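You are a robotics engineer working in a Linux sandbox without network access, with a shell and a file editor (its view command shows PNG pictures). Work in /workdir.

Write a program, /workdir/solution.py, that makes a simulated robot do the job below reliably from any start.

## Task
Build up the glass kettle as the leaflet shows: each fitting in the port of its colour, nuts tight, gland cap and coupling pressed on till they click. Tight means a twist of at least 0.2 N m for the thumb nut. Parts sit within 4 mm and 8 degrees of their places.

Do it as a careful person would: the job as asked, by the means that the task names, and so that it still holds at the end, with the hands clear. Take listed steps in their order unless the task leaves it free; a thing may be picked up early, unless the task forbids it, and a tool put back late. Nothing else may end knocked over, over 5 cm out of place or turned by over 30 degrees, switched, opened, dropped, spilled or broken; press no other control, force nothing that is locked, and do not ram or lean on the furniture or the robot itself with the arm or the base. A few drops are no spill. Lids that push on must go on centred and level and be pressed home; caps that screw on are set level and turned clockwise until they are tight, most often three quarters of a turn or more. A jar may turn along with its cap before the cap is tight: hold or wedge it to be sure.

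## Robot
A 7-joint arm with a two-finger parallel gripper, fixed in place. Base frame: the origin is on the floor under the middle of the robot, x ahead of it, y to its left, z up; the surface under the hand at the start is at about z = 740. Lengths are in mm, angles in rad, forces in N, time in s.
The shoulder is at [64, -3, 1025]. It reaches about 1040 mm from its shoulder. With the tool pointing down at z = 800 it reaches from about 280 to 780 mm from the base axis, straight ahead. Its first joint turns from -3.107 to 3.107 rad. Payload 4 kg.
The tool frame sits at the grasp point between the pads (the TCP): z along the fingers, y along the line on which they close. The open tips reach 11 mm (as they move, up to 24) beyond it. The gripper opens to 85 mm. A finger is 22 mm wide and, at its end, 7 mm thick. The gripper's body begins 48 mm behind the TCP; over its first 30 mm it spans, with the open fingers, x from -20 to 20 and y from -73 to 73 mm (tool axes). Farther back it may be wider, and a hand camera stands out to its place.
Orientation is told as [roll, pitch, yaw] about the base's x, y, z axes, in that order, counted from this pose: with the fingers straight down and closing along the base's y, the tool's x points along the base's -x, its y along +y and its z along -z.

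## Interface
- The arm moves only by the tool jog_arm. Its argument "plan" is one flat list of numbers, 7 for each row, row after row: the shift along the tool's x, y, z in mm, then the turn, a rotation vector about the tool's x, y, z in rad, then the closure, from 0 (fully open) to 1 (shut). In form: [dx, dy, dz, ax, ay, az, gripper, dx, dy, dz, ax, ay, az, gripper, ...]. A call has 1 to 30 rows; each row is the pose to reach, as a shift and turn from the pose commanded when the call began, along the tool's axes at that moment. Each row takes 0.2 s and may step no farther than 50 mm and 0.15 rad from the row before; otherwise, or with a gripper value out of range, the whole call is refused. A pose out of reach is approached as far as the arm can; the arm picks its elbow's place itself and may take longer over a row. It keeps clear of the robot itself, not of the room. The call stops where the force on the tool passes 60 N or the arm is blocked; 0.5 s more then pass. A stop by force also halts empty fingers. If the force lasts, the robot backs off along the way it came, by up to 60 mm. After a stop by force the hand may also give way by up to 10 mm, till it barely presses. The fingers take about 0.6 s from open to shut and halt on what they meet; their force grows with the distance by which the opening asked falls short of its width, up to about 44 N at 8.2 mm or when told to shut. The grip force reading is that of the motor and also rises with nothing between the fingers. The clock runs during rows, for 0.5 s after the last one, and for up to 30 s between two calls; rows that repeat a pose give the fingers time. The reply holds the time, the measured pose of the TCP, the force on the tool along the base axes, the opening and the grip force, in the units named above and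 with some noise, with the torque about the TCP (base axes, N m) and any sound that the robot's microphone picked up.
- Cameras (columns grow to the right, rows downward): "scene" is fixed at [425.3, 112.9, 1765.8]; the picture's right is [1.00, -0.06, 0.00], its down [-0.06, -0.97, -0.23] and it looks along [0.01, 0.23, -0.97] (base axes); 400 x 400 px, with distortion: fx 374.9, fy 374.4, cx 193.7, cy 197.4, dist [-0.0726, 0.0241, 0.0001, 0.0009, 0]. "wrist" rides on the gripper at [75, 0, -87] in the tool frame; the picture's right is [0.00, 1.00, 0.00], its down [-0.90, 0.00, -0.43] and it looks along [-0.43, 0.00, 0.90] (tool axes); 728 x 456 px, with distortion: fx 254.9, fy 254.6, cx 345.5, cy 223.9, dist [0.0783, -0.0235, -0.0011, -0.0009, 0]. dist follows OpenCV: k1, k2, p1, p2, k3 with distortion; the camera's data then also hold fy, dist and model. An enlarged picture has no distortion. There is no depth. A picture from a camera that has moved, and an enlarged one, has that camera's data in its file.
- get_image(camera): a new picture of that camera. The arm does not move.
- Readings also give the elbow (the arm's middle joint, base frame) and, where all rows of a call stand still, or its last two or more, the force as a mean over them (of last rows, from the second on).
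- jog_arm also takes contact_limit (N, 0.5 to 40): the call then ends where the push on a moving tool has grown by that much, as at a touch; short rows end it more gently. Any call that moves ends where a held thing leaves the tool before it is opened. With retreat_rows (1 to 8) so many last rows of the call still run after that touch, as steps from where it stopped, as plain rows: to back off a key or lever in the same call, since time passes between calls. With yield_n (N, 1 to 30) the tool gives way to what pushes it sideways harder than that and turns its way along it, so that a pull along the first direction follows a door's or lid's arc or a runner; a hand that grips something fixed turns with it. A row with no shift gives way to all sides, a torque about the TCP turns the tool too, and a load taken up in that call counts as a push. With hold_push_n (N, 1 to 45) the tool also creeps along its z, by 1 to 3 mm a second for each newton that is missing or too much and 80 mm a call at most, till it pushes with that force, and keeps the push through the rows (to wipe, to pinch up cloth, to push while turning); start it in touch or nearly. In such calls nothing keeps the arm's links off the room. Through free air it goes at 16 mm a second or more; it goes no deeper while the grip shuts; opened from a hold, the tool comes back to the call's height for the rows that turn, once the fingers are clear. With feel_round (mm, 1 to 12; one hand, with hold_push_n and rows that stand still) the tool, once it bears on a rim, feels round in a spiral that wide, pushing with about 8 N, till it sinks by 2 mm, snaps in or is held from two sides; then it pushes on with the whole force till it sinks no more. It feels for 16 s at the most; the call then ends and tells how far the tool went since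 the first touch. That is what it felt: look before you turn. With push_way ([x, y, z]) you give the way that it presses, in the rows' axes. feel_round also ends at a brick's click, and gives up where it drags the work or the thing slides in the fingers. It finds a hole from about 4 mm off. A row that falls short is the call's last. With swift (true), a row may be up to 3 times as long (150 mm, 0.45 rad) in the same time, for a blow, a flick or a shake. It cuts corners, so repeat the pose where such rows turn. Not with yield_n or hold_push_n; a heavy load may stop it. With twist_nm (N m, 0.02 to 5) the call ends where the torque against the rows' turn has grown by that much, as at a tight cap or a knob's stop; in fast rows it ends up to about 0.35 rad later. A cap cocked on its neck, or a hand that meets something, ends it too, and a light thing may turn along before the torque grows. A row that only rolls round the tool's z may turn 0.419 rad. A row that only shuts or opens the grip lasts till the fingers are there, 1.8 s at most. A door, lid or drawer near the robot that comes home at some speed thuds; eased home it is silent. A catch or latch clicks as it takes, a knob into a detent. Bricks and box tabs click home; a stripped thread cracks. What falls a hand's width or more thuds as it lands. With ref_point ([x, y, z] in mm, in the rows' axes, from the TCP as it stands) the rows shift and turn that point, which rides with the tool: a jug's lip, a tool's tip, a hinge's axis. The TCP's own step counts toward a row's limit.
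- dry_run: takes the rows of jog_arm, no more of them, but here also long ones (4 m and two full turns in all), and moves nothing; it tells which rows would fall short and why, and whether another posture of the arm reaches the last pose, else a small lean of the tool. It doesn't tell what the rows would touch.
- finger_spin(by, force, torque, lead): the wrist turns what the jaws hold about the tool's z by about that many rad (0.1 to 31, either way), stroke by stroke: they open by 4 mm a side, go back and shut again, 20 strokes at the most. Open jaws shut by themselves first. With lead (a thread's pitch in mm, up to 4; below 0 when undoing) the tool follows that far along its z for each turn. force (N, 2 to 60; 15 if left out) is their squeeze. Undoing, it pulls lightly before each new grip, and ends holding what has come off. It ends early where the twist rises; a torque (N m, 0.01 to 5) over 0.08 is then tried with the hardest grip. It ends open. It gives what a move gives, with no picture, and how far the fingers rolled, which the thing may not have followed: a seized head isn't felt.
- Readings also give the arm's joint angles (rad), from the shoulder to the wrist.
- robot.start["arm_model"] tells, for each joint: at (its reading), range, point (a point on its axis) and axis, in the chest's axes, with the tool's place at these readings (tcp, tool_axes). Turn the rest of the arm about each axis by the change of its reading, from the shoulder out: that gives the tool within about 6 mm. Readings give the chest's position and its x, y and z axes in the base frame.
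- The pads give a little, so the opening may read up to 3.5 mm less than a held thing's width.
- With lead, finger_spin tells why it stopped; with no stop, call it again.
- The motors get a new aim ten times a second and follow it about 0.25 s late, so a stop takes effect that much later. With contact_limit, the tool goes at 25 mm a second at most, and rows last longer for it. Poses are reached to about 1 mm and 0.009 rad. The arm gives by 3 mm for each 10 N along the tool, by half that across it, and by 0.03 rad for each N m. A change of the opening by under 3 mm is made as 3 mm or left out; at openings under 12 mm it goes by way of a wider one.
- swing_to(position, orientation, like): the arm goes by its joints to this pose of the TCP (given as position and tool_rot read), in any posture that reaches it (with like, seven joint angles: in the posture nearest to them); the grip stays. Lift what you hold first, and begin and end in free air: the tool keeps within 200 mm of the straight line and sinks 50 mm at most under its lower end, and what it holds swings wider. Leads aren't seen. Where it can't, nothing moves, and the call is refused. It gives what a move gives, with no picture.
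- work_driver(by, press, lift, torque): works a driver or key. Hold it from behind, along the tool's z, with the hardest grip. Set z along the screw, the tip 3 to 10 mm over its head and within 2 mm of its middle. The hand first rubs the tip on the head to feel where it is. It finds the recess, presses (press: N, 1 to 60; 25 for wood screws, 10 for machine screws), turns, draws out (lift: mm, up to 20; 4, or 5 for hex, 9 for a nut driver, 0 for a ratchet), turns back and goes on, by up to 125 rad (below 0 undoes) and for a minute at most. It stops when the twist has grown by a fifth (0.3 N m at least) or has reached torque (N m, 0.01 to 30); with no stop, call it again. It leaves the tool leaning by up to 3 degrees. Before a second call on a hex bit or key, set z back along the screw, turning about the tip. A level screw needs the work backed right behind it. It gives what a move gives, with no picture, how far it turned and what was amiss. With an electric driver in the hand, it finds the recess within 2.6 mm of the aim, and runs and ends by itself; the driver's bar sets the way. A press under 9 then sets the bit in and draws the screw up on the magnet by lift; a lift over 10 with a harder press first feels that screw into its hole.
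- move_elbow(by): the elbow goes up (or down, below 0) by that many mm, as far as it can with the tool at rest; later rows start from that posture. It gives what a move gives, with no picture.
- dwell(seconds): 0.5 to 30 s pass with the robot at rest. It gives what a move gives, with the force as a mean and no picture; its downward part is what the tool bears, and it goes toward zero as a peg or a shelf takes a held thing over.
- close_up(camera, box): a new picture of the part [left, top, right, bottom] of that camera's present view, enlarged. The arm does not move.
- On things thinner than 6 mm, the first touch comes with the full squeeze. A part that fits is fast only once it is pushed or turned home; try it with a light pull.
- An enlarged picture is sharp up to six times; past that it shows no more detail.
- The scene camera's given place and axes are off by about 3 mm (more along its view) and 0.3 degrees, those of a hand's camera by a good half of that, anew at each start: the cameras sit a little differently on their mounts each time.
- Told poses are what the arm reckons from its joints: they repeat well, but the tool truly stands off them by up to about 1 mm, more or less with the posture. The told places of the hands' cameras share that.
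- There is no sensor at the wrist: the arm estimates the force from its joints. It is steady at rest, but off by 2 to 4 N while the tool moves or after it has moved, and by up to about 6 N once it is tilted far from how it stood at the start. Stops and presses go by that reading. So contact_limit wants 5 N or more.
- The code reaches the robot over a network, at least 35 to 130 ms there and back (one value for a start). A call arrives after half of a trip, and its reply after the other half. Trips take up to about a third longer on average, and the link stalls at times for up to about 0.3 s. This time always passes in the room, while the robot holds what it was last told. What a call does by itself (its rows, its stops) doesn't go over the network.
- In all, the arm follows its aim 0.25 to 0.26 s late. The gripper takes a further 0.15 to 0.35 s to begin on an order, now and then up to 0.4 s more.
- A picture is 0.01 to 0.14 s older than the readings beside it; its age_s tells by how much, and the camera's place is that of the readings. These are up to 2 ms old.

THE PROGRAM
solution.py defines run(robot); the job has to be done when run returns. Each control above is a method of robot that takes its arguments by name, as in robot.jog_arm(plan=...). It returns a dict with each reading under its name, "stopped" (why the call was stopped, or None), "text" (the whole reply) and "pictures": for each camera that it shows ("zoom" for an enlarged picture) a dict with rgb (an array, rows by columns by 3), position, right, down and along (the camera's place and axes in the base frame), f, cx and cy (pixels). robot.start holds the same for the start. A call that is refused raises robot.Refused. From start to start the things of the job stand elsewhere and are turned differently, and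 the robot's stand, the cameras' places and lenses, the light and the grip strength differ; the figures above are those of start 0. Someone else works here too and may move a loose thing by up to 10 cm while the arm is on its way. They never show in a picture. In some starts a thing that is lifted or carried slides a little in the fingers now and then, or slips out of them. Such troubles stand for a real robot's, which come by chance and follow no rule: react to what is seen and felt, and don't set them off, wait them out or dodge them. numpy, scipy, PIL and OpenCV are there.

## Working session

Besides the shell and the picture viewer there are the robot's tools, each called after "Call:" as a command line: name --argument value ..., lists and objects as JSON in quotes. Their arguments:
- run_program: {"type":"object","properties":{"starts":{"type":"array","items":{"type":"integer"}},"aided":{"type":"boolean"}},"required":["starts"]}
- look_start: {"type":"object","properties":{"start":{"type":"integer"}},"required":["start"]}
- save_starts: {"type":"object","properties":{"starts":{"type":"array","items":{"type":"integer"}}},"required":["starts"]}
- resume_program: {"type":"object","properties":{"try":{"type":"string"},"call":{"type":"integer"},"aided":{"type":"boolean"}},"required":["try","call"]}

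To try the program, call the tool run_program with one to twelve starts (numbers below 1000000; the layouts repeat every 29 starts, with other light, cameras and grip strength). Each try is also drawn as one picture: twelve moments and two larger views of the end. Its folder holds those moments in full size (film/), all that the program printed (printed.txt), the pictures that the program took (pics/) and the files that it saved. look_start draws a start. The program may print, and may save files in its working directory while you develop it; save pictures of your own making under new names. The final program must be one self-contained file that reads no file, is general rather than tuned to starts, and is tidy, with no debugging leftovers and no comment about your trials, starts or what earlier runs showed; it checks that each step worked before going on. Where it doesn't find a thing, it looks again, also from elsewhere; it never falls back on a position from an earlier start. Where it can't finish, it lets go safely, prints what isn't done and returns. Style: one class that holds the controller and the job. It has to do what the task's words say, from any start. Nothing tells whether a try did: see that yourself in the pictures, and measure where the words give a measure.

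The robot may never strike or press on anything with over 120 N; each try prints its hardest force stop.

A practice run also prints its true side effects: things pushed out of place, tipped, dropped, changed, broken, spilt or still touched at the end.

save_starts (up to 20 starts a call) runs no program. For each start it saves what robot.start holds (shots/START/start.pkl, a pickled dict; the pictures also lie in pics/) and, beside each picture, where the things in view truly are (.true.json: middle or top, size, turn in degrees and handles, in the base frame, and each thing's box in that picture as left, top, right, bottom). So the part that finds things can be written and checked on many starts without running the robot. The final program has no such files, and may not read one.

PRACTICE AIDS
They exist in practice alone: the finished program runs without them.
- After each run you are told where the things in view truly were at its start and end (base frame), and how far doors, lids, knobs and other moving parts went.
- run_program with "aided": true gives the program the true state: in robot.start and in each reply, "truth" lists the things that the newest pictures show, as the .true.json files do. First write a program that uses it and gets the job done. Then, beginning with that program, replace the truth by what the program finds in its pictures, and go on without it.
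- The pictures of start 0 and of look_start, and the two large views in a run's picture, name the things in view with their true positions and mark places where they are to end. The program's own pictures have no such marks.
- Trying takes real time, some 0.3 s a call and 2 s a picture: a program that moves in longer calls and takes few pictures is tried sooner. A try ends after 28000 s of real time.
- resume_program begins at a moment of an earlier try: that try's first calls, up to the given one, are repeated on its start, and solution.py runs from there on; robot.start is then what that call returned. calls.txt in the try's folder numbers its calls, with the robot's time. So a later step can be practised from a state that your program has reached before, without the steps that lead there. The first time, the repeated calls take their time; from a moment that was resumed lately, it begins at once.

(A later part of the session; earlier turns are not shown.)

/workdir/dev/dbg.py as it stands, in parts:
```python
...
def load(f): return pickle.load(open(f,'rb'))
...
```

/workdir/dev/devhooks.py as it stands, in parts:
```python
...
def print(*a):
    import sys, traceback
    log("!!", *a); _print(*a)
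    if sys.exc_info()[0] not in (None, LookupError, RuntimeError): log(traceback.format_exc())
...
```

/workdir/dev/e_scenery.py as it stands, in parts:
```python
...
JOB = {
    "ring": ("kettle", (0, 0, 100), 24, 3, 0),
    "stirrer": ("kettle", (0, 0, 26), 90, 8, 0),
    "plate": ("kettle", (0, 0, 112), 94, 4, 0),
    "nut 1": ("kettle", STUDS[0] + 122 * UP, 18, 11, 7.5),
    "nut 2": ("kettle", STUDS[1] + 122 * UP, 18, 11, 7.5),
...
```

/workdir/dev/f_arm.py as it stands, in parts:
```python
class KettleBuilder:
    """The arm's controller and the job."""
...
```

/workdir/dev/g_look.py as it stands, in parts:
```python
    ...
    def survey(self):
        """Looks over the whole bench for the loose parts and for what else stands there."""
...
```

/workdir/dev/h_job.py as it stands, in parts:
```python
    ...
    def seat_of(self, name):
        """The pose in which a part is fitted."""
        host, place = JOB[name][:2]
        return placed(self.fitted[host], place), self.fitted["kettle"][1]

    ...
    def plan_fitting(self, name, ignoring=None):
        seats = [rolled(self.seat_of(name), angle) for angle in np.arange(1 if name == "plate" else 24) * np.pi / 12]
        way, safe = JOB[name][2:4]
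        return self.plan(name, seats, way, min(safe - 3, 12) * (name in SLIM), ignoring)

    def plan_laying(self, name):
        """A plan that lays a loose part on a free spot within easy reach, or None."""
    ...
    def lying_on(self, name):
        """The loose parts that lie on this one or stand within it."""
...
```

```bash
cd /workdir && cat dev/a_geom.py dev/b_models.py dev/e_scenery.py
```

```text
"""Builds up the glass kettle in the order of its leaflet.

Every part is described as one or more solids of revolution. The hand camera finds the parts by
their colours and measures them by fitting their edges, on the bench, in the fingers and in place.
Lengths are in mm, angles in rad; a pose is a pair (origin, axes) in the base frame.
"""
import contextlib
import itertools
from functools import lru_cache

import cv2
import numpy as np
from scipy import ndimage
from scipy.spatial import cKDTree
from scipy.spatial.transform import Rotation

UP = np.array([0.0, 0.0, 1.0])
TOOL_DOWN = np.diag([-1.0, 1.0, -1.0])
TABLE_Z = 740.0
CAMERA_AT = np.array([75.0, 0.0, -87.5])
CAMERA_LEAN = 0.4454
WRIST_LENGTH = 310.0
OPEN = 85.0
GIVE = 0.15  # mm that the arm gives sideways for each newton


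# ---------------------------------------------------------------- geometry

def unit(v):
    v = np.asarray(v, float)
    return v / np.maximum(np.linalg.norm(v, axis=-1, keepdims=True), 1e-12)


def turn(vector):
    """Rotation matrices for rotation vectors."""
    return Rotation.from_rotvec(np.array(vector, float)).as_matrix()


def turn_of(matrix):
    """Rotation vectors for rotation matrices."""
    return Rotation.from_matrix(matrix).as_rotvec()


def heading(angle):
    return np.stack([np.cos(angle), np.sin(angle), np.zeros_like(angle)], -1)


def azimuth(v):
    return np.arctan2(v[1], v[0])


def wrap(angle):
    return (angle + np.pi) % (2 * np.pi) - np.pi


def angle_between(a, b):
    return np.arccos(np.clip(unit(a) @ unit(b), -1, 1))


def frame(z, x=(0.8, 0.6, 0.01)):
    """Axes with the given z, and x as near to the given one as can be."""
    z = unit(z)
    y = unit(np.cross(z, x))
    return np.stack([np.cross(y, z), y, z], -1)


def tool_down(yaw, lean=0.0):
    """Tool axes with the fingers down; the camera is on the side opposite to yaw."""
    return turn(UP * yaw) @ TOOL_DOWN @ turn([0, lean, 0])


def compose(a, b):
    return a[0] + a[1] @ b[0], a[1] @ b[1]


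def inverse(a):
    return -a[1].T @ a[0], a[1].T


def placed(pose, points):
    return pose[0] + np.asarray(points, float) @ pose[1].T


def sphere(count):
    """Evenly spread directions."""
    k = np.arange(count) + 0.5
    z = 1 - 2 * k / count
    return heading(k * np.pi * (3 - 5 ** 0.5)) * np.sqrt(1 - z * z)[:, None] + z[:, None] * UP


# ---------------------------------------------------------------- the parts and the hand

RED, YELLOW, BLUE, GREEN, BLACK, HOLE, WHITE, STEEL, MIRROR, GLASS, COIL, BLADES, AIR = range(13)

DIAL_FOOT, SHAFT_FOOT = 79.5, 165.0
STUDS = 72.0 * heading(np.radians([90.0, 210.0, 330.0]))
PORTS = dict(zip((RED, YELLOW, BLUE), 37.0 * heading(np.radians([270.0, 30.0, 150.0]))))


def solid(*outline, at=(0.0, 0.0)):
    """Faces (x, y, r0, h0, r1, h1, material) of a solid of revolution.

    The outline lists radius and height, and the material wherever it changes.
    """
    faces, material = [], None
    for a, b in zip(outline, outline[1:]):
        material = a[2] if len(a) > 2 else material
        faces.append((at[0], at[1], a[0], a[1], b[0], b[1] + 0.01 * (a[1] == b[1]), material))
    return faces


SHAPES = {name: np.array(faces, float) for name, faces in {
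    "kettle": solid((83, 89.3, BLACK), (83, 95.3), (55.5, 95.3))
    + solid((61.5, 96, GLASS), (61.5, 104), (49.7, 104), (49.7, 92))
    + solid((11, 29, WHITE), (11, 41), (8.3, 41), (5.4, 38), (5.4, 29))
    + sum((solid((4, 95.3, STEEL), (4, 139), (3, 140, WHITE), (0, 140), at=p) for p in STUDS), []),
    "stud": solid((4, 0, STEEL), (4, 17), (3, 18, WHITE), (0, 18)),
    "shaft": solid((5, 0, STEEL), (5, 9), (2.5, 15, WHITE), (0, 15)),
    "dial": solid((17, 0, MIRROR), (17, 9.5), (16, 10.5, WHITE), (1.8, 10.5, HOLE), (0, 10.5)),
    "ring": solid((44, 0, RED), (60, 0), (60, 12), (44, 12), (44, 0)),
    "stirrer": solid((0, 0, STEEL), (3.5, 0), (5, 1.5), (5, 18, WHITE), (9, 18, BLADES), (9, 19), (25, 19),
                     (25, 35), (9, 35), (9, 36, WHITE), (5, 36, STEEL), (5, 174), (2.5, 180), (0, 180)),
    "plate": solid((0, 0, BLACK), (61, 0), (61, 10), (13.4, 10, MIRROR), (13.4, 44, WHITE), (10.7, 44, STEEL),
                   (9.4, 42.8, HOLE), (9.4, 0))
    + sum((solid((4.8, 0, BLACK), (11, 0), (11, 10), (4.8, 10, HOLE), (4.8, 0), (0, 0), at=p)
           for p in STUDS), [])
    + sum((solid((13.4, 10, colour), (13.4, 26), (10.7, 26), (9.4, 24.8), (9.4, 10.1, HOLE), (0, 10.1), at=p)
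           for colour, p in PORTS.items()), []),
    "nut": solid((4.1, 0, WHITE), (8, 0, MIRROR), (8, 5, WHITE), (12.4, 5, MIRROR), (12.4, 17, WHITE),
                 (4.1, 17, HOLE), (4.1, 0)),
    "gland": solid((5.4, 0, WHITE), (7.5, 0), (9, 2), (9, 21), (13, 21), (13, 37), (8.6, 37), (8.6, 45),
                   (7.7, 46), (5.4, 46, HOLE), (5.4, 0)),
    "cap": solid((9, 0, BLACK), (13, 0), (13, 13), (12, 14), (5.3, 14, HOLE), (5.3, 10), (9, 10), (9, 0)),
    "coupling": solid((5.2, 15, HOLE), (5.2, 0, GREEN), (11, 0), (11, 22), (0, 22)),
    "pocket": solid((0, 0, STEEL), (2.5, 0), (4.5, 2.7), (4.5, 46), (7, 46), (9, 49), (9, 68, RED), (12, 68),
                    (12, 84), (5.7, 84), (2.9, 81, HOLE), (2.9, 70), (0, 70)),
    "thermometer": solid((0, 0, STEEL), (0.7, 0), (2.5, 4), (2.5, 72), (8, 72), (8, 78), (15.5, 78), (17, 79.5),
                         (17, 89), (16, 90, WHITE), (1.8, 90, BLACK), (0, 90)),
    "funnel": solid((0, 0, GLASS), (2.5, 0), (4, 12), (7, 12), (9, 15), (9, 34, YELLOW), (12, 34), (12, 43),
                    (6, 43, GLASS), (6, 60), (17, 72), (17, 103), (12, 111), (12, 129, WHITE), (8.3, 129, GLASS),
                    (8.3, 111))
    + sum((solid((17.3, h - 0.4, YELLOW), (17.3, h + 0.8)) for h in (78, 86, 94, 102)), []),
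    "stopper": solid((0, 0, YELLOW), (5.5, 0), (7, 2), (7, 14), (11, 14), (11, 28), (9.5, 30), (0, 30)),
    "condenser": solid((6, 0, GLASS), (7, 0), (9, 3), (9, 22, BLUE), (12, 22), (12, 31), (8, 31, GLASS),
                       (16, 38, COIL), (16, 102, GLASS), (12, 107), (12, 126, WHITE), (8.3, 126, GLASS),
                       (8.3, 107)),
    "nozzle": solid((2, 0, BLUE), (5.5, 0), (7, 2), (7, 14), (11, 14), (11, 27), (9.2, 29), (4.7, 29),
                    (4.7, 45.5), (3, 49), (2, 49, HOLE), (2, 0)),
}.items()}


def shape_of(name):
    return name.split()[0]


def length_of(shape):
    return round(SHAPES[shape][:, [3, 5]].max(), 1)


def finger_reach(width):
    """How far the finger tips stand beyond the TCP at an opening."""
    return np.sqrt(57.5 ** 2 - (width / 2 - 5.7) ** 2) - 33.0


def hand_boxes(width):
    """The fingers, palm, camera and wrist as boxes (low corner, high corner) in the tool frame."""
    w, tip, boxes = width / 2, finger_reach(width), []
    for half, thick, near, far in ((11, 8, 0, 38), (8, 14.5, 5, 38), (14, 25, 38, 47), (19.5, 32, 47, 75)):
        boxes += [((-half, w, tip - far), (half, w + thick, tip - near)),
                  ((-half, -w - thick, tip - far), (half, -w, tip - near))]
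    return np.array(boxes + [((-20, -73, -104), (20, 73, -48)), ((-38, -38, -260), (38, 38, -103)),
                             ((-55, -20, -121), (-30, 20, -84)), ((38, -14, -125), (98, 14, -84)),
                             ((35, -48, -168), (78, 48, -138)), ((-58, -58, -365), (58, 58, -250))], float)


def sight_boxes(width):
    """What of the hand stands in its own camera's view."""
    boxes = hand_boxes(width)[:9]
    boxes[8, 1, 2] = -54.5
    return boxes


def body_of(shape):
    """The faces of a shape, for the kettle with a wall round its stand."""
    return np.vstack([SHAPES[shape]] + [(0, 0, 83, 0, 83, 89, GLASS)] * (shape == "kettle"))


@lru_cache(maxsize=None)
def surface_of(shape):
    """Points a few mm apart all over a shape."""
    points = []
    for x, y, r0, h0, r1, h1, _ in body_of(shape):
        for share in np.linspace(0, 1, int(np.hypot(r1 - r0, h1 - h0) / 6) + 2):
            r, h = r0 + share * (r1 - r0), h0 + share * (h1 - h0)
            count = 4 * int(np.clip(r, 2, 5 + r / 5))
            points.append([x, y, h] + r * heading(np.arange(count) * 2 * np.pi / count))
    return np.unique(np.vstack(points).round(1), axis=0)


def box_of(shape):
    return np.array([(surface_of(shape).min(0), surface_of(shape).max(0))])


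def gap_between(boxes, points, cap=40.0):
    """The least gap between boxes and points; below zero where they overlap."""
    points = points[((points > boxes[:, 0].min(0) - cap) & (points < boxes[:, 1].max(0) + cap)).all(1)][:, None]
    return np.maximum(boxes[:, 0] - points, points - boxes[:, 1]).max(-1).min(initial=cap)


def height_of(pose, boxes):
    """How far boxes at a pose keep above the table."""
    return pose[0][2] + (boxes * pose[1][2]).min(1).sum(-1).min() - TABLE_Z


def clearance(pose, boxes, points, floor):
    return min(gap_between(boxes, (points - pose[0]) @ pose[1]), height_of(pose, boxes) - floor)


# ---------------------------------------------------------------- the other things on the bench

LEVELS = np.arange(0.0, 290.0, 6.0)
UNSEEN_HEIGHT = 280.0


def silhouettes(view, parts, margin=3.0):
    """Mask of the pixels that these parts cover."""
    mask = np.zeros(view["rgb"].shape[:2], np.uint8)
    circle = heading(np.arange(24) * np.pi / 12)
    for shape, pose in parts:
        faces = body_of(shape)
        faces[:, [2, 4]] += margin + 5 * (shape in ("funnel", "condenser"))
        for x, y, r0, h0, r1, h1, _ in faces:
            rims = np.vstack([[x, y, h0 - margin] + r0 * circle, [x, y, h1 + margin] + r1 * circle])
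            pixels = np.clip(project(view, placed(pose, rims))[0], -2e4, 2e4)
            cv2.fillConvexPoly(mask, cv2.convexHull(pixels.astype(np.int32)), 1)
    return mask


def height_map(views, grid, parts):
    """How high things other than the known parts stand.

    Nothing stands where a view sees past onto the mat; below that, a thing's top is where the views agree best.
    Returns the heights and where the mat lies bare.
    """
    evidence = []
    for view in views:
        maps = colour_maps(dict(view))
        mat = (maps[..., MAT_MAP].astype(int) + maps[..., BLUE_MAT_MAP] > 150).astype(np.uint8)
        mat = cv2.erode(cv2.morphologyEx(mat, cv2.MORPH_CLOSE, np.ones((3, 3))), np.ones((3, 3)))
        telling = open_part(view) * (1 - silhouettes(view, parts))
        grey = cv2.GaussianBlur(np.log(view["rgb"] @ view["gains"] / 60 + 1), (0, 0), view["f"] / 220)
        evidence.append(np.uint8(70 * np.dstack([open_part(view), telling, mat * telling, grey * telling]) + 0.5))
    heights = np.zeros(grid[2][::-1], np.float32)
    covered, least = np.ones(heights.shape, bool), np.full(heights.shape, np.inf)
    for level in LEVELS:
        layers = np.stack([rectify(view, image, grid, level) for view, image in zip(views, evidence)])
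        seen, telling, mat, grey = layers.transpose(3, 0, 1, 2) / np.float32(70)
        count = telling.sum(0)
        covered &= mat.sum(0) < 0.6 + 0.1 * count
        if level == 0:
            front = ndimage.median_filter(ndimage.binary_opening(~covered, np.ones((5, 5))).argmax(0), 61)
            bench = np.arange(len(heights))[:, None] >= front
            bare = ~covered & bench
            covered &= count > 0.25 * seen.sum(0)
            heights[seen.sum(0) < 1.5] = UNSEEN_HEIGHT
        spread = np.abs(grey - telling * grey.sum(0) / (count + 1e-3)).sum(0)
        discord = ((cv2.GaussianBlur(spread, (0, 0), 4) + 0.03)
                   / (cv2.GaussianBlur(np.maximum(count - 1, 0), (0, 0), 4) + 0.1) - level / 1e4)
        better = covered & (discord < least) & (count > 1.5)
        heights[better], least[better] = level, discord[better]
    return ndimage.grey_opening(ndimage.median_filter(heights, 3) * bench, (2, 2)), bare


def points_of(heights, grid):
    """Points on the tops and the walls of a height map."""
    rows, columns = np.indices(heights.shape)
    lowest = ndimage.minimum_filter(heights, 3)
    points = []
    for drop in np.arange(0, LEVELS[-1], 18):
        wall = (heights - drop > lowest) & ((drop == 0) | ((rows + columns) % 3 == 0))
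        taken = wall | ((heights > 0) & (drop == 0) & (rows % 5 == 0) & (columns % 5 == 0))
        points.append(grid_points(grid, rows[taken], columns[taken], heights[taken] - drop - 3))
    return np.vstack(points)


# ---------------------------------------------------------------- the job and its grips

# In the leaflet's order: what takes the part, its foot's place there, and three heights above that place:
# where its way in begins, below which it is safely in, and where it rests until it is screwed or pressed home.
JOB = {
    "ring": ("kettle", (0, 0, 100), 24, 3, 0),
    "stirrer": ("kettle", (0, 0, 26), 90, 8, 0),
    "plate": ("kettle", (0, 0, 112), 94, 4, 0),
    "nut 1": ("kettle", STUDS[0] + 122 * UP, 18, 11, 7.5),
    "nut 2": ("kettle", STUDS[1] + 122 * UP, 18, 11, 7.5),
    "nut 3": ("kettle", STUDS[2] + 122 * UP, 18, 11, 7.5),
    "gland": ("plate", (0, 0, 22.5), 71.5, 13, 0),
    "cap": ("gland", (0, 0, 37), 34.5, 12, 7),
    "coupling": ("stirrer", (0, 0, 165), 15, 11, 7.5),
    "pocket": ("plate", PORTS[RED] - 42 * UP, 68, 15, 0),
    "thermometer": ("pocket", (0, 0, 12), 72, 40, 0),
    "funnel": ("plate", PORTS[YELLOW] - 8 * UP, 34, 15, 0),
    "stopper": ("funnel", (0, 0, 115), 14, 9, 0),
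    "condenser": ("plate", PORTS[BLUE] + 4 * UP, 22, 15, 0),
    "nozzle": ("condenser", (0, 0, 112), 14, 9, 0),
}
NUTS = ("nut 1", "nut 2", "nut 3")
SNAPPING = ("cap", "coupling")
SLIM = ("stirrer", "pocket", "thermometer", "funnel", "condenser")
THREAD_PITCH = 1.25

# Sections that the pads may take: lowest and highest point, radius, and the drawback of holding there.
SECTIONS = {
    "ring": ((2, 12, 8, 0),), "stirrer": ((140, 178, 5, 0), (110, 150, 5, 0), (80, 120, 5, 0), (50, 90, 5, 0.2)),
    "plate": ((26, 44, 13.4, 0),), "nut": ((2, 17, 12.7, 0),), "gland": ((21, 37, 13, 0),), "cap": ((0, 13, 13, 0),),
    "coupling": ((3, 22, 11, 0),), "pocket": ((68, 84, 12, 0), (49, 65, 9, 0.6)),
    "thermometer": ((78, 90, 17, 0), (25, 60, 2.5, 0.6)), "funnel": ((72, 103, 17, 0.1), (111, 129, 12, 0)),
    "stopper": ((14, 28, 11, 0),), "condenser": ((107, 126, 12, 0), (52, 78, 16, 0.6)), "nozzle": ((14, 27, 11, 0),),
}


def on_pads(points, width):
    """Which points in the tool frame lie safely between the pads."""
    behind_tip = finger_reach(width) - points[:, 2]
    return (np.abs(points[:, 0]) <= 11) & (behind_tip >= 2.5) & (behind_tip <= 38)


@lru_cache(maxsize=None)
def grips_of(shape):
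    """Ways to hold a shape, each with its drawback, the tool's pose on it, the width and the tool's lean to it."""
    grips = []
    leans = np.radians((0, 15, 30, 45, 60, 75, 90, 135) if shape in SLIM else (0, 15, 30, 45, 135))
    for (low, high, radius, flaw), lean, side in itertools.product(SECTIONS[shape], leans, (1, -1)):
        width, tip = 2 * radius, finger_reach(2 * radius) * UP
        axis = np.array([-side * np.sin(lean), 0, -np.cos(lean)])
        outward = np.array([side * np.cos(lean), 0, -np.sin(lean)])
        feet = [(tip + np.sin(lean) * (10 * outward - 11 * axis) - (low + rise) * axis, 0.0)
                for rise in (1.5, 3.5, 5.5) if lean < (1.6 if shape in SLIM else 0.8) and (lean or side > 0)]
        for bite in (6, 8, 10, 14, 20) if lean > (0.3 if shape in SLIM else 0.6) else ():
            line = tip - [11 * np.sign(outward[0]), 0, 0] + bite * outward + np.arange(-40, 40)[:, None] * axis
            middle = line[on_pads(line, width)].mean(0)
            feet += [(middle - ((low + high) / 2 + rise) * axis, 3 / bite - 0.15) for rise in (0, 3.5)]
        for foot, shallow in feet:
            touch = on_pads(foot + np.arange(low, high)[:, None] * axis, width).sum()
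            part = (foot + [0, 52 * (shape == "ring"), 0], frame(axis, outward))
            if touch >= 5 and (shape == "ring" or gap_between(hand_boxes(width + 1), placed(part, surface_of(shape))) > 0):
                drawback = flaw + shallow + 5 / min(touch, 18) + (0.4 if shape in SLIM else 1.0) * lean + 0.3 * (side < 0)
                grips.append({"drawback": drawback, "tool": inverse(part), "width": width, "lean": lean,
                              "blind": side < 0 and lean > 0.3 and shape in SLIM})
    return grips


def resting_pose(shape, middle, direction, lying):
    """How a part rests on the bench, either standing or lying with its top towards a direction."""
    axes = unit(heading(direction) + np.linspace(-0.3, 0.3, 61)[:, None] * UP) if lying else UP[None]
    feet = np.r_[middle[:2], TABLE_Z] - axes * length_of(shape) / 2
    lowest = lowest_point(shape, feet, axes)
    return feet[lowest.argmax()] - lowest.max() * UP, frame(axes[lowest.argmax()], UP + heading(direction) / 9)


def standing(pose):
    """The pose set exactly upright."""
    return pose[0], frame(UP, pose[1][:, 0])


def tilt_of(pose):
    return angle_between(pose[1][:, 2], UP)


def above(pose, height):
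    return pose[0] + height * UP, pose[1]


def rolled(pose, angle):
    return pose[0], pose[1] @ turn(UP * angle)
```

```bash
cd /workdir && cat dev/f_arm.py dev/g_look.py
```

```text
class KettleBuilder:
    """The arm's controller and the job."""

    def __init__(self, robot):
        self.robot = robot
        start = robot.start
        model, chest = start["arm_model"], np.array(start["chest position"])
        self.zero = np.array(model["at"])
        self.limits = np.array(model["range"])
        self.joint_points = np.array(model["point"]) + chest
        self.joint_axes = unit(model["axis"])
        self.zero_tool = (np.array(model["tcp"]) + chest, np.array(model["tool_axes"]).T)
        self.base = self.joint_points[0] * [1, 1, 0]
        self.lens = start["pictures"]["wrist"]
        self.gains = balance_of([self.lens])
        self.mount = np.zeros(6)
        self.opening = OPEN
        self.held = None
        self.loose = {}
        self.fitted = {}
        self.missed = []
        self.setbacks = 0
        self.strayed = False
        self.clicked = False
        self.random = np.random.default_rng(0)
        self.scenery = np.zeros((0, 3))
        self.bare_spots = np.zeros((0, 3))
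        self.note(start)

    # ------------------------------------------------------------ the arm

    def note(self, reply):
        """Takes in the readings of a reply; raises LookupError if the held part is gone."""
        self.tool = (np.array(reply["position"], float),
                     Rotation.from_euler("xyz", reply["tool_rot"]).as_matrix() @ TOOL_DOWN)
        self.joints = np.array(reply["joint angles"])
        self.width, self.force = reply["width"], np.array(reply["contact_force"])
        self.clicked |= any(sound in str(reply.get("heard")) for sound in ("snap", "click"))
        if self.held and ("left the tool" in (reply["stopped"] or "") or self.width < self.held["width"] - 4.5):
            name, self.held = self.held["name"], None
            self.missed.append((name, self.tool[0]))
            raise LookupError(f"the {name} slipped out of the fingers")
        return reply

    def jog(self, rows, **options):
        """Runs rows of shifts and turns; raises LookupError if the hand runs into something unawares."""
        closure = float(np.clip(1 - self.opening / OPEN, 0, 1))
        reply = self.note(self.robot.jog_arm(plan=[float(x) for row in rows for x in (*row, closure)], **options))
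        if not options and reply["stopped"] and np.any(rows):
            if "force" in reply["stopped"] or "blocked" in reply["stopped"]:
                raise LookupError("the hand ran into something")
        return reply

    def forward(self, joints):
        """Tool poses, and the joints' points and axes, for rows of joint angles."""
        count = len(joints)
        shift, rotation = np.zeros((count, 3)), np.tile(np.eye(3), (count, 1, 1))
        points, axes = [], []
        for k, (point, axis) in enumerate(zip(self.joint_points, self.joint_axes)):
            points.append(shift + rotation @ point)
            axes.append(rotation @ axis)
            rotation = rotation @ turn(np.outer(joints[:, k] - self.zero[k], axis))
            shift = points[-1] - rotation @ point
        return shift + rotation @ self.zero_tool[0], rotation @ self.zero_tool[1], np.stack(points, 1), np.stack(axes, 1)

    def solve(self, positions, rotations, joints, rounds=25):
        """Joint angles for tool poses, from a guess whose elbow swivel is kept, and how far they keep from trouble."""
        joints = np.array(joints, float)
        for _ in range(rounds):
            at, turned, points, axes = self.forward(joints)
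            error = np.hstack([(positions - at) / 300, turn_of(rotations @ turned.transpose(0, 2, 1))])
            if np.abs(error).max() < 5e-4:
                break
            columns = np.concatenate([np.cross(axes, at[:, None] - points) / 300, axes], -1)
            columns[:, 2] = 0
            step = columns @ np.linalg.solve(columns.transpose(0, 2, 1) @ columns + 1e-3 * np.eye(6), error[..., None])
            joints += step[..., 0] / np.maximum(1, np.abs(step).max(1) / 0.6)
        margin = np.minimum(joints - self.limits[:, 0], self.limits[:, 1] - joints).min(1)
        margin = np.minimum.reduce([margin, joints[:, 3] - 0.2, joints[:, 5] - 0.1, joints[:, 1] + 0.7])
        return joints, np.where(np.abs(error).max(1) < 3e-3, margin, -1.0)

    def postures(self, tools):
        """The elbow-up posture for each tool pose, and how awkward it is (infinite where there is none)."""
        positions, rotations = (np.array([tool[k] for tool in tools]) for k in (0, 1))
        guess = np.tile([0.0, 0.5, 0.0, 1.4, 0.0, 1.2, 0.0], (len(tools), 1))
        guess[:, 0] = azimuth((positions - WRIST_LENGTH * rotations[:, :, 2] - self.base).T)
        guess[:, 6] = wrap(azimuth(rotations[:, :, 0].T) - guess[:, 0])
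        joints = self.solve(positions, rotations, guess)[0]
        flipped = wrap(joints[:, 5]) < 0
        joints[flipped] = (joints[flipped] + [0, 0, 0, 0, np.pi, 0, np.pi]) * [1, 1, 1, 1, 1, -1, 1]
        joints, margin = self.solve(positions, rotations, wrap(joints), 6)
        return joints, np.where(margin > 0.08, 4 * np.maximum(0.4 - margin, 0) + 0.1 * np.abs(joints[:, 4]), np.inf)

    def follow(self, tools, step=45.0, settle=0, **options):
        """Takes the tool through these poses; returns the last reply."""
        path = [self.tool]
        for position, rotation in tools:
            last_position, last_rotation = path[-1]
            swing = turn_of(rotation @ last_rotation.T)
            count = int(max(np.linalg.norm(position - last_position) / step, np.linalg.norm(swing) / 0.135)) + 1
            path += [(last_position + (position - last_position) * k / count, turn(swing * k / count) @ last_rotation)
                     for k in range(1, count + 1)]
        path = path[1:] + path[-1:] * settle
        reference = self.tool
        while True:
            rows, path = path[:30], path[30:]
            shifts = [compose(inverse(reference), pose) for pose in rows]
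            reply = self.jog([(*shift, *turn_of(rotation)) for shift, rotation in shifts], **options)
            if reply["stopped"] or not path:
                return reply
            reference = rows[-1]

    def move(self, tool, **options):
        return self.follow([tool], **options)

    def rise(self, height, **options):
        return self.move(above(self.tool, height), **options)

    def set_opening(self, opening):
        self.opening = float(np.clip(opening, 0, OPEN))
        return self.jog(np.zeros((1, 6)))

    def roll(self, angle, advance=0.0, **options):
        """Turns the hand about its own axis, clockwise as seen from the wrist, and moves it along that axis."""
        shares = np.linspace(0, 1, int(abs(angle) / 0.4) + 2)[1:]
        return self.jog(np.outer(shares, (0, 0, advance, 0, 0, angle)), **options)

    def swing(self, tool, joints):
        try:
            self.note(self.robot.swing_to(
                position=tool[0].tolist(), like=joints.tolist(),
                orientation=Rotation.from_matrix(tool[1] @ TOOL_DOWN).as_euler("xyz").tolist()))
        except self.robot.Refused:
            return False
        return True

    def joint_path(self, first, last):
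        """Tool poses along a straight line between two postures, spaced to fit the arm's rows."""
        positions, rotations = self.forward(np.linspace(first, last, 200))[:2]
        effort = np.maximum(np.linalg.norm(np.diff(positions, axis=0), axis=1) / 42,
                            np.linalg.norm(turn_of(rotations[1:] @ rotations[:-1].transpose(0, 2, 1)), axis=1) / 0.115)
        effort = np.r_[0, np.cumsum(effort)]
        picks = np.searchsorted(effort, np.linspace(0, effort[-1], int(effort[-1]) + 2)[1:-1])
        return [(positions[k], rotations[k]) for k in picks]

    def parts(self, *but):
        """Shapes and poses of the kettle and of the parts that aren't in the hand."""
        return [(shape_of(name), pose) for name, pose in {**self.fitted, **self.loose}.items() if name not in but]

    def obstacles(self, *but):
        return np.vstack([self.scenery] + [placed(pose, surface_of(shape)) for shape, pose in self.parts(*but)])

    def room_at(self, tool, points, floor=0.0):
        """How far the hand and what it holds would keep from these points and from a level above the table."""
        bodies = [(tool, hand_boxes(self.opening + 9))]
        if self.held:
            bodies.append((compose(tool, self.held["pose"]), box_of(shape_of(self.held["name"]))))
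        return min(clearance(pose, boxes, points, floor) for pose, boxes in bodies)

    def raised(self, tool, joints, height):
        """A pose that the arm reaches at some height over a tool pose, or as nearly over it as can be."""
        outward = (tool[0] - WRIST_LENGTH * tool[1][:, 2] - self.base) * [1, 1, 0]
        pull = unit(outward) * np.sign(450 - np.linalg.norm(outward))
        positions = tool[0] + max(height - tool[0][2], 0) * UP + np.arange(0, 300, 20)[:, None] * pull
        postures, margin = self.solve(positions, np.tile(tool[1], (15, 1, 1)), np.tile(joints, (15, 1)))
        best = np.argmax(margin > 0.03)
        return (positions[best], tool[1]), postures[best]

    def travel(self, tool):
        """Takes the hand to a pose, over everything that stands in its way."""
        joints, points = self.postures([tool])[0][0], self.obstacles()
        floor = 115.0 * (np.linalg.norm((tool[0] - self.tool[0])[:2]) > 90)
        for height in np.arange(min(self.tool[0][2], tool[0][2]), TABLE_Z + 600, 35):
            (first, start), (last, end) = self.raised(self.tool, self.joints, height), self.raised(tool, joints, height)
            path = [first] + self.joint_path(start, end) + [last]
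            if all(self.room_at(pose, points, floor) > 25 for pose in path):
                break
        if np.abs(end - start).max() < 0.5:
            return self.follow(path + [tool], settle=1)
        self.move(first)
        line = unit(last[0] - first[0])
        stray = max(np.linalg.norm(np.cross(pose[0] - first[0], line)) for pose in path)
        if stray > 180 or not self.swing(last, end):
            self.follow(path[1:])
            if np.abs(self.joints - end).max() > 0.3:
                self.swing(last, end)
        return self.move(tool, settle=1)

    def easiest(self, tools, room=10.0):
        """Of these tool poses, the one with room round it that the arm takes most easily."""
        if not tools:
            return None
        joints, cost = self.postures(tools)
        cost += 0.25 * np.abs(joints - self.joints).max(1)
        points = self.obstacles()
        return next((tools[k] for k in np.argsort(cost)
                     if np.isfinite(cost[k]) and self.room_at(tools[k], points) > room), None)

    # ------------------------------------------------------------ the camera

    def camera_at(self, tool):
        eye, axes = compose(tool, (CAMERA_AT, camera_axes()))
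        return {"eye": eye, "axes": axes, "f": self.lens["f"], "centre": np.array([self.lens["cx"], self.lens["cy"]])}

    def picture(self, points, border=0.0, tiles=1):
        """An enlarged picture from the hand's camera that shows these points and so many mm round them."""
        pixels, depth = project(self.camera_at(self.tool), np.atleast_2d(points))
        size = np.array(self.lens["rgb"].shape[1::-1], float)
        pad = (border * self.lens["f"] / depth)[:, None]
        low, high = (pixels - pad).min(0), (pixels + pad).max(0)
        half = size / 2 * np.clip(((high - low) / size).max(), 1 / 6, 1)
        corner, tile = np.clip((low + high) / 2, half, size - half) - half, 2 * half / tiles
        pictures = []
        for place in itertools.product(range(tiles), repeat=2):
            box = np.clip(corner + tile * np.add(place, [[-0.02], [1.02]]), 0, size).round().astype(int)
            pictures.append(self.robot.close_up(camera="wrist", box=box.ravel().tolist())["pictures"]["zoom"])
        return make_view(joined(pictures) if tiles > 1 else pictures[0], self.gains, self.mount, self.width)

    def viewpoints(self, eye, target):
        """Tool poses that put the camera at eye and see the target clear of the fingers."""
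        sight = unit(target - eye)
        tools = []
        for yaw in np.arange(16) * np.pi / 8:
            for clear in (0.2, 0.45):
                rotation = frame(sight, -heading(yaw)) @ turn([0, CAMERA_LEAN - clear, 0])
                if rotation[2, 2] < -0.45:
                    tools.append((eye - rotation @ CAMERA_AT, rotation))
        return tools

    def look_from(self, eye, target, border, tiles=1):
        """A picture of a target from an eye point, or from as near to it as the arm gets."""
        outward = unit((eye - self.base) * [1, 1, 0])
        for pull in np.arange(0, 300, 35) * np.sign(520 - (eye - self.base) @ outward):
            tool = self.easiest(self.viewpoints(eye + pull * outward, target), room=30)
            if tool:
                self.travel(tool)
                return [self.picture(target, border, tiles)]
        return []

    def step_aside(self, tool, sides=(0, np.pi)):
        """Takes the hand to a little above and aside of a pose, for another line of sight."""
        sideways = azimuth(tool[1][:, 1])
        for height in (40, 90, 140):
            for swerves in ((0,), (0.8, -0.8, 1.5, -1.5)):
                places = [70 * heading(sideways + side + swerve) + height * UP for side in sides for swerve in swerves]
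                aside = self.easiest([(tool[0] + place, tool[1]) for place in places], 20)
                if aside:
                    return self.travel(aside)

    def views_round(self, tool, points, border, both_sides=False):
        """Pictures from a little aside of a tool pose and from the pose itself, where the hand stays."""
        views = [self.picture(points, border) for sides in ([(0,), (np.pi,)] if both_sides else [(0, np.pi)])
                 if self.step_aside(tool, sides)]
        self.travel(tool)
        return views + [self.picture(points, border)]

    def look_down_on(self, points, border):
        """Two pictures of something on the kettle, with the hand upright and clear of all that is fitted."""
        top = max(placed(pose, UP * length_of(shape_of(name)))[2] for name, pose in self.fitted.items())
        middle = points.mean(0)
        over = np.r_[middle[:2], max(top + 50, points[:, 2].max() + 85)]
        return self.views_round((over, tool_down(azimuth(over - self.base) + np.pi)), points, border)

    # ------------------------------------------------------------ finding and measuring

    def find_kettle(self):
        """Finds the kettle and learns from it how the hand's camera sits on its mount."""
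        pictures = self.robot.start["pictures"]
        views = [make_view(pictures["wrist"], self.gains, self.mount, OPEN)]
        for aside in (-0.9, 0.9, 0.0):
            scene = pictures["scene"]
            for centre in find_flange(views + [make_view(scene, balance_of([scene]))])[:2]:
                if self.calibrate(centre):
                    return
            self.travel((self.base + 400 * heading(aside) + (TABLE_Z + 380) * UP, tool_down(aside + np.pi)))
            pictures = self.robot.get_image(camera="scene")["pictures"]
            views.append(make_view(self.robot.get_image(camera="wrist")["pictures"]["wrist"], self.gains, self.mount, OPEN))
        raise RuntimeError("the kettle isn't to be found")

    def calibrate(self, centre):
        outward = azimuth(centre - self.base)
        over = self.easiest([(centre + 300 * UP, tool_down(outward + np.pi))])
        if not over:
            return False
        self.travel(over)
        views = [self.picture(centre + 100 * UP, 115)]
        pose = (centre, turn(UP * (outward - np.pi / 2)))
        pose = fit("kettle", pose, views, [10, 10, 0.5, 0.001, 0.001, 0.001], search=20, reach=3)[0]
        pose, support = max((fit("kettle", rolled(pose, angle), views, [1, 1, 0.5, 0.001, 0.001, 0.1], reach=4)
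                             for angle in np.radians(np.arange(-54, 60, 6))), key=lambda result: result[1])
        if support < 0.4:
            return False
        pose, views = (np.r_[pose[0][:2], TABLE_Z], pose[1]), []
        for roll in (0.0, -2.0, 2.0):
            over = (pose[0] + 270 * UP, tool_down(outward + np.pi + roll))
            self.travel(over)
            views.append(self.picture(pose[0] + 100 * UP, 105))
            self.rise(-90, settle=1)
            views.append(self.picture(pose[0] + 100 * UP, 95))
            self.rise(90)
        for reach in (5.0, 1.5):
            pose, support = fit("kettle", pose, views, [5, 5, 0.02, 0.003, 0.003, 0.03], reach=reach, mount=self.mount,
                                about=np.zeros(3))
        self.fitted["kettle"] = pose
        return support > 0.4

    def survey(self):
        """Looks over the whole bench for the loose parts and for what else stands there."""
        kettle, close, wide = self.fitted["kettle"], [], []
        for row, y in enumerate((-220, -50, 120)):
            for x in (-300, -100, 100, 300)[::(-1) ** row]:
                target = placed(kettle, [0.85 * x, 0.8 * y, 0])
                eye = placed(kettle, [x, y, 440]) + 45 * (self.setbacks > 0) * heading(2.4 * self.setbacks)
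                close += self.look_from(eye, target, 205, tiles=2)
                wide.append(self.picture(target, 2000))
        self.loose = {name: pose for name, pose in self.loose.items() if self.judge_in(name, pose, close)[0] > 0.65}
        self.identify(close, grid_round(placed(kettle, [0, -10, 0]), kettle[1], 420, 300, 2.5))
        grid = grid_round(kettle[0], kettle[1], 650, 450, 3.0)
        heights, bare = height_map(close + wide, grid, self.parts())
        self.scenery = points_of(heights, grid)
        rows, columns = np.nonzero(ndimage.binary_erosion(bare, iterations=8)[::8, ::8])
        self.bare_spots = grid_points(grid, 8 * rows, 8 * columns, 0 * rows)

    def unseen(self):
        """The parts that are unaccounted for."""
        return [name for name in JOB if name not in self.fitted and name not in self.loose]

    def identify(self, views, grid):
        """Notes the unaccounted parts that the views show: first the plain ones, then ever fainter ones."""
        coarse, kettle = [halved(view) for view in views], self.fitted["kettle"]
        wanted = [shape_of(name) for name in self.unseen()]
        marks = find_marks(coarse, grid, wanted + ["dial"] * ("thermometer" in wanted), np.arange(6.0, 140.0, 6.0))
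        found = {shape: [] for shape in MARKS if shape in wanted}
        for batch, bar in enumerate((0.85, 0.8, 0.75, 0.7, 0.65 - 0.03 * self.setbacks)):
            for shape in found:
                names = [name for name in self.unseen() if shape_of(name) == shape]
                for pose in sightings(shape, marks, batch, coarse, kettle, self.parts())[:len(names) + 5] if names else ():
                    merit, pose = self.judge_in(shape, pose, views)
                    found[shape].append((merit - 0.08 * self.misses_at(shape, pose), pose))
                for merit, pose in sorted(found[shape], key=lambda entry: -entry[0]):
                    mark = placed(pose, MARKS[shape][0] * UP)
                    if names and merit > bar and all(depth_in(*part, mark) < -1 for part in self.parts()):
                        self.loose[names.pop(0)] = pose
                        self.scenery = self.scenery[depth_in(shape, pose, self.scenery) < -12]

    def look_for(self, name):
        """Looks for a part round where it was last missed, and failing that all over the bench."""
        places = [point for missed, point in self.missed if missed == name]
        if places:
            centre, views = np.r_[places[-1][:2], TABLE_Z], []
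            for angle in azimuth(centre - self.base) + np.pi / 4 * np.array([1, 3, 5, 7]) + 0.4 * len(places):
                views += self.look_from(centre + 110 * heading(angle) + 400 * UP, centre, 190, tiles=2)
            self.identify(views, grid_round(centre, np.eye(3), 190, 190, 2.5))
        if name not in self.loose:
            self.survey()
        if name not in self.loose:
            raise LookupError(f"the {name} isn't to be found")

    def measure(self, name, pose, views, slack=4.0, sink=None, tilt=0.0005, roll=0.002, within=None):
        """The pose of a part that stands about here, and the share of its edges that the views bear out.

        The part may be off by slack across its axis and by sink along it; within names what it is a piece of.
        """
        shape, others = shape_of(name), self.parts(name, within)
        if self.held:
            others.append((shape_of(self.held["name"]), compose(self.tool, self.held["pose"])))
        others = [other for other in others if np.linalg.norm(other[1][0] - pose[0]) < 250]
        spread = [slack, slack, sink or slack, tilt, tilt, roll]
        pose = fit(shape, pose, views, spread, search=1.5 * max(spread), reach=2.5, finest=1.0, others=others, axes=pose[1])[0]
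        return fit(shape, pose, views, spread, reach=1.0, finest=0.5, others=others, axes=pose[1])

    def judge(self, name, pose, views):
        """How well the views bear out a loose part at about this pose (about 1 for a true one), and its measured pose."""
        shape, upright = shape_of(name), tilt_of(pose) < 0.1 and name != "ring"
        piece, rise = ("dial", DIAL_FOOT) if upright and shape == "thermometer" else (name, 0.0)
        start = above(standing(pose), rise) if upright else pose
        pose = self.measure(piece, start, views, 5.0, tilt=0.0005 if upright else 0.05, roll=0.05, within=name)[0]
        merits = sorted(resemblance(shape_of(piece), pose, view) for view in views)
        merit = np.mean(merits[len(merits) > 2:]) / MARKS[shape_of(piece)][1]
        pose = above(pose, -rise)
        lowest, sight = lowest_point(shape, pose[0], pose[1][:, 2]), views[-1]["eye"] - middle_of(shape, pose)
        merit += 0.02 * min(lowest + 3, 0) - 0.003 * np.clip(lowest - 5, 0, 15 if upright else 50)
        return merit - 0.1 * (not upright and shape not in SLIM), (pose[0] - min(lowest + 1, 0) * sight / sight[2], pose[1])

    def judge_in(self, name, pose, views):
        """Judges a loose part by those of many wide views that show it best."""
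        shape = shape_of(name)
        chosen = views_of(middle_of(shape, pose), views, self.fitted["kettle"], 4)
        if len(chosen) < 2:
            return 0.0, pose
        return self.judge(name, pose, [cut_out(view, placed(pose, surface_of(shape)), 20) for view in chosen])

    def measure_loose(self, name, views):
        """Measures a loose part closely; raises LookupError if the views don't show it where it was."""
        merit, pose = self.judge(name, self.loose[name], views)
        if merit < max(0.72 - 0.15 * self.misses_at(shape_of(name), pose), 0.4):
            self.miss(name)
            raise LookupError(f"the {name} isn't where it was")
        self.loose[name] = pose

    def miss(self, name):
        self.missed.append((name, middle_of(shape_of(name), self.loose.pop(name))))

    def misses_at(self, shape, pose):
        """How often a part of this shape has been sought in vain at about this pose."""
        return sum(shape_of(name) == shape and np.linalg.norm(point - middle_of(shape, pose)) < 15
                   for name, point in self.missed)

    def shift_kettle(self, name, pose):
        """Moves the records of all that is fitted along with one piece, which was found at this pose."""
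        old = self.fitted[name]
        spin = turn(UP * turn_of(pose[1] @ old[1].T)[2] * (name in ("kettle", "plate")))
        motion = ((pose[0] - spin @ old[0]) * [1, 1, 0], spin)
        self.fitted = {other: compose(motion, at) for other, at in self.fitted.items()}

    def follow_kettle(self):
        """Looks where the kettle has been pushed to."""
        name = "plate" if "plate" in self.fitted else "kettle"
        pose = self.fitted[name]
        for slack in (60.0, 8.0):
            views = self.look_down_on(placed(pose, surface_of("ring") + 100 * UP * (name == "kettle")), 30 + slack)
            pose, support = max((self.measure(name, rolled(pose, angle), views, slack, 0.3, roll=0.1, within="kettle")
                                 for angle in np.linspace(-1, 1, 9) * slack / 120), key=lambda result: result[1])
        if support > 0.3:
            self.shift_kettle(name, pose)

    def measure_shaft(self, views, slack, sink=0.05):
        """Notes how the stirrer leans, from the top of its shaft; returns the top's pose and its support."""
        stirrer = self.fitted["stirrer"]
        top, support = self.measure("shaft", (placed(stirrer, SHAFT_FOOT * UP), stirrer[1]), views, slack, sink,
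                                    within="stirrer")
        if support > 0.35:
            self.fitted["stirrer"] = (stirrer[0], frame(top[0] - stirrer[0]))
        return top, support

    def measure_held(self):
        """Notes how the part lies in the fingers, from a new picture."""
        shape, pose = shape_of(self.held["name"]), compose(self.tool, self.held["pose"])
        points = placed(pose, surface_of(shape))
        view = self.picture(np.vstack([points, pose[0] - 15 * UP]), 20)
        pose, pads = compose(self.tool, self.held["pose"]), placed(self.tool, UP * (finger_reach(self.width) - 8))
        about, closing = placed(inverse(pose), pads), self.tool[1][:, 1]

        def fit_from(start, spread, depth_axis):
            for search, reach, finest in ((2.5, 1.5, 0.8), (0.0, 0.8, 0.4)):
                start, support = fit(shape, start, [view], spread, search, reach, finest, about=about,
                                     axes=frame(depth_axis, closing))
            return start, support

        swing = 0.01 if shape in SLIM + ("ring", "plate") else 0.001
        sight = np.cross(closing, np.cross(middle_of(shape, pose) - view["eye"], closing))
        best, support = fit_from(pose, [0.3, 1.2, 0.03, swing, 0.001, 0.001], sight)
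        if support < 0.3 or np.linalg.norm(placed(best, about) - pads) > 1.8:
            down = unit(np.cross(closing, np.cross(-UP, closing)))
            tries = []
            for drop, angle in itertools.product((0, 4, 8, 12, 17), (0, 0.1, -0.1, 0.22, -0.22, 0.36, -0.36)):
                axes = turn(angle * closing) @ pose[1]
                tries.append(fit_from((pads + drop * down - axes @ about, axes),
                                      [0.3, 1.5 if shape in SLIM else 0.05, 2.0, 0.03, 0.001, 0.001], down))
            slid, slid_support = max(tries, key=lambda result: result[1])
            if slid_support > support + 0.03:
                best, support = slid, slid_support
        if support < 0.2:
            raise LookupError(f"the {self.held['name']} lies askew in the fingers")
        self.held["pose"] = compose(inverse(self.tool), best)
```

```bash
cd /workdir && cat dev/dbg.py dev/t19.py; ls runs/026_start68 | head -50; cat L S; cat build.py; df -h . | tail -1
```

```text
import sys,glob,pickle,time
sys.path.insert(0,'/workdir')
exec(''.join(open(f).read() for f in sorted(glob.glob('/workdir/dev/[a-e]_*.py'))))
from zm import zm
from truth import truth,bench
def draw(view,items,pts=True):
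    im=u8(view).copy()
    for shape,pose in items:
        e=edges_of(shape,pose,view)
        if e is None: continue
        px=edge_pixels(e,pose,view)[0]; off,m,sc=nearest_edges(e,pose,view,0.7)
        for u,ok in zip(px,(m>0.3)&(np.abs(off)<0.45+.7*sc)):
            cv2.circle(im,tuple((u*16).astype(int)),12,(0,255,255) if ok else (255,0,255),-1,cv2.LINE_AA,4)
    return im
def load(f): return pickle.load(open(f,'rb'))
np.set_printoptions(suppress=True,linewidth=200,precision=3)
def lv(f):
    v=load(f); v['rgb']=cv2.imdecode(v.pop('jpg'),1); v.setdefault('gains',np.ones(3,np.float32)); v['name']=f.split('/')[-1][:-4]; return v
def judged(run):
    J=[]
    with open(run+'/judged.pkl','rb') as f:
        while True:
            try: J.append(pickle.load(f))
            except EOFError: return J
def lvs(pat): return [lv(f) for f in sorted(glob.glob('/workdir/'+pat))]
def u8(v): return np.clip(v['rgb']*v['gains'],0,255).astype(np.uint8)
NAMES={'paddle stirrer':'stirrer','seal ring':'ring','head plate':'plate','stirrer gland':'gland','thermometer pocket':'pocket','stem thermometer':'thermometer','dropping funnel':'funnel','funnel stopper':'stopper','coil condenser':'condenser','vacuum nozzle':'nozzle','gland cap':'cap','stirrer coupling':'coupling','thumb nut':'nut','glass kettle':'kettle'}
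def crop(v,shape,pose,im=None,size=360,pad=12):
    im=draw(v,[(shape,pose)]) if im is None else im
    F=SHAPES[shape]; r=(np.hypot(F[:,0],F[:,1])+F[:,[2,4]].max(1)).max()
    px,d=project(v,placed(pose,[[0,0,0],[0,0,length_of(shape)]])); h=np.abs(px[0]-px[1]).max()/2+(r+pad)*v['f']/d.min(); c=px.mean(0)
    k=size/2/h; return cv2.warpAffine(im,np.array([[k,0,size/2-k*c[0]],[0,k,size/2-k*c[1]]]),(size,size),flags=cv2.INTER_CUBIC)
def survey_data(s,run='010'):
    K=load(f'/workdir/runs/{run}_start{s}/kettle.pkl'); vs=lvs(f'runs/{run}_start{s}/v*_survey.pkl'); ks=lvs(f'runs/{run}_start{s}/v*_kettle.pkl')
    o,yaw,R,z=bench(s); mount=np.zeros(6)
    for v in ks: remount(v,mount)
    pose,sup=fit('kettle',(np.r_[o,740],turn(UP*np.radians(yaw))),ks[:3],[5,5,.02,.003,.003,.03],reach=5,mount=mount)
    for v in vs+ks: remount(v,mount)
    return pose,vs,ks
def tour(s):
    run=glob.glob(f'/workdir/runs/*_start{s}/tour.pkl')[-1][:-9]; K,mount,ns,base=load(run+'/tour.pkl')
    close=[lv(f'{run}/v{n:03d}.pkl') for n in ns]; wide=[lv(f'{run}/v{n+1:03d}.pkl') for n in ns]
    for v,n in zip(close,ns): v['n']=n
    return K,close,wide,base
# offline identify on tours
exec(open('/workdir/dev/dbg.py').read())
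exec(''.join(open(f).read() for f in sorted(glob.glob('/workdir/dev/[f-h]_*.py'))))
cv2.setNumThreads(1)
def err(n,pose,T):
    c=middle_of(n,pose)+(pose[1]@[0,11,0] if n=='plate' else 0)
    return min([(np.linalg.norm(c-t['centre']),abs(np.degrees(np.arccos(pose[1][2,2]))-t['tilt'])) for t in T if NAMES.get(t['name'])==n] or [(999,0)])
def offline(s):
    K,close,wide,base=tour(s); k=KettleBuilder.__new__(KettleBuilder)
    k.__dict__.update(fitted={'kettle':K},loose={},missed=[],setbacks=0,held=None,scenery=np.zeros((0,3)),base=base)
    return k,close,wide
if __name__=='__main__':
  for s in map(int,sys.argv[1:]):
    k,close,wide=offline(s); K=k.fitted['kettle']; J=[]; T=truth(s%29); t0=time.process_time()
    def judge(n,p,vs,f=k.judge):
        r=f(n,p,vs); J.append((n,p,[v['n'] for v in vs],r)); return r
    k.judge=judge
    k.identify(close,grid_round(placed(K,[0,-10,0]),K[1],420,300,2.5)); out=[]
    for n in list(MARKS)[:-1]:
        js=sorted([(j[3][0],err(n,j[3][1],T)) for j in J if j[0]==n],reverse=True); lim=8 if n=='condenser' else 5
        good=[j for j in js if j[1][0]<lim and j[1][1]<8]; bad=[j for j in js if j not in good]
        ch=[err(n,p,T) for q,p in k.loose.items() if shape_of(q)==n]
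        ok=len(ch)==(3 if n=='nut' else 1) and all(e[0]<lim and e[1]<8 for e in ch)
        out.append('%s%s %s|%s'%('' if ok else '!!',n[:4],','.join('%.2f'%j[0] for j in good[:3 if n=='nut' else 1]),'%.2f%s'%(bad[0][0],'~' if bad[0][1][0]<25 else '') if bad else ''))
    print(s%29,' '.join(out).replace('0.','.'),'cpu %.0f'%(time.process_time()-t0),flush=True)
    pickle.dump((J,k.loose),open(f'/tmp/J{s}.pkl','wb'))
calls.txt
film
film.png
fit113_ring.pkl
fit151_ring.pkl
fit169_ring.pkl
fit201_ring.pkl
fit219_ring.pkl
judged.pkl
log.txt
pics
printed.txt
solution.py
state_107_survey.pkl
tour.pkl
v004.pkl
v006.pkl
v008.pkl
v013.pkl
v015.pkl
v020.pkl
v022.pkl
v030.pkl
v031.pkl
v038.pkl
v039.pkl
v046.pkl
v047.pkl
v052.pkl
v053.pkl
v060.pkl
v061.pkl
v066.pkl
v067.pkl
v072.pkl
v073.pkl
v080.pkl
v081.pkl
v088.pkl
v089.pkl
v094.pkl
v095.pkl
v100.pkl
v101.pkl
v106.pkl
v107.pkl
v111.pkl
v113.pkl
v126.pkl
v131.pkl
#!/bin/bash
# L RUN [grep-args]: condensed log
grep -v " pic " runs/$1*/log.txt | sed -E 's/np\.(float64|int64)\(([^)]*)\)/\2/g; s/array//g; s/ r[0-9]+ / /; s/jog_a/j/; s/, /,/g' | cut -c1-${W:-210}
#!/bin/bash
# S RUN [from-regex [to-regex]]: events only
W=${W:-170} ./L $1 | sed -n "/${2:-SURVEY}/,/${3:-ENDX}/p" | grep -E "SNAP|PLAN|MEAS|HELD|INSERT|CHECK|SCREW|PRESS|!!|Trace|END|SURVEY|KETTLE|state|JUDGE|LYING|stopped in.*(force|block|left|short)|heard" | sed -E 's/ +/ /g'
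import glob,sys,base64,zlib
# usage: build.py [exp.py [state.pkl]]  -> solution.py ; without argument the final program
parts=[open(f).read() for f in sorted(glob.glob('/workdir/dev/[a-h]_*.py'))]
if len(sys.argv)>1:
    state=base64.b64encode(zlib.compress(open(sys.argv[2],'rb').read())) if len(sys.argv)>2 else None
    parts+=['\n\n_STATE=%r\n'%state,open('/workdir/dev/devhooks.py').read(),open('/workdir/dev/xlib.py').read(),open(sys.argv[1]).read()]
else: parts+=[open('/workdir/dev/z_run.py').read()]
open('/workdir/solution.py','w').write(''.join(parts))
/dev/vda        252G  3.3G   78G   4% /
```

```bash
cd /workdir && cat dev/xlib.py | head -30; cat dev/z_run.py; cat > dev/t23.py <<'E'
# offline planning from survey states
exec(open('/workdir/dev/dbg.py').read())
exec(''.join(open(f).read() for f in sorted(glob.glob('/workdir/dev/[f-h]_*.py'))))
def state(pat):
    n,d=load(sorted(glob.glob('/workdir/runs/'+pat))[-1]); k=KettleBuilder.__new__(KettleBuilder); k.__dict__.update(d); return k
def show(k,name,r):
    return "%s:%s"%(name[:4], "%.1f/l%.0f/o%.0f/r%.0f/s%d" % (r["cost"], np.degrees(np.arccos(-r["on"][1][2, 2])), r["opening"]-r["width"], r["release"]-r["width"], r["short"]) if r else 'NONE')
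if __name__=='__main__':
  for s in sys.argv[1:]:
    k=state(f'*_start{s}/state_*survey.pkl'); out=[]; t0=time.process_time()
    for name in JOB:
        if name in k.loose:
            on=k.lying_on(name)
            r=k.plan_fitting(name); out.append(show(k,name,r)+(str(on) if on else ''))
            if not r:
                r=k.plan_laying(name); out.append('('+show(k,'lay',r)+')')
            k.loose.pop(name)
        else: out.append(name+' UNSEEN')
        k.fitted[name]=k.seat_of(name)
    print(s,int(s)%29,' '.join(out),'cpu %.0f'%(time.process_time()-t0),flush=True)
E
OMP_NUM_THREADS=1 python3 dev/t23.py 68 69
```

```text
def run(robot):
    KettleBuilder(robot).build()
68 10 ring:NONE (lay:2.2/l0/o22/r22/s0) stir:2.5/l75/o22/r22/s0 plat:1.3/l15/o22/r22/s0 nut :0.8/l0/o22/r22/s0 nut :0.8/l0/o22/r22/s0 nut :NONE (lay:NONE) glan:0.9/l0/o22/r22/s0 cap:1.9/l30/o22/r22/s0 coup:2.4/l45/o22/r22/s0 pock:3.7/l90/o22/r8/s12 ther:1.5/l45/o22/r22/s0 funn:1.9/l90/o22/r22/s0 stop:1.0/l0/o22/r22/s0 cond:0.7/l15/o22/r22/s0 nozz:0.9/l0/o22/r22/s0 cpu 26
69 11 ring UNSEEN stir:3.6/l90/o22/r14/s0 plat:1.3/l0/o22/r22/s0 nut :1.9/l15/o22/r22/s0 nut :1.5/l0/o22/r22/s0 nut :1.3/l0/o22/r22/s0 glan:1.2/l0/o22/r22/s0 cap:2.0/l30/o22/r22/s0 coup:0.7/l0/o22/r22/s0 pock:1.7/l45/o22/r22/s0 ther:NONE (lay:NONE) funn:NONE (lay:NONE) stop:1.4/l15/o22/r22/s0 cond:3.4/l75/o22/r22/s0 nozz:1.6/l15/o22/r22/s0 cpu 16
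```

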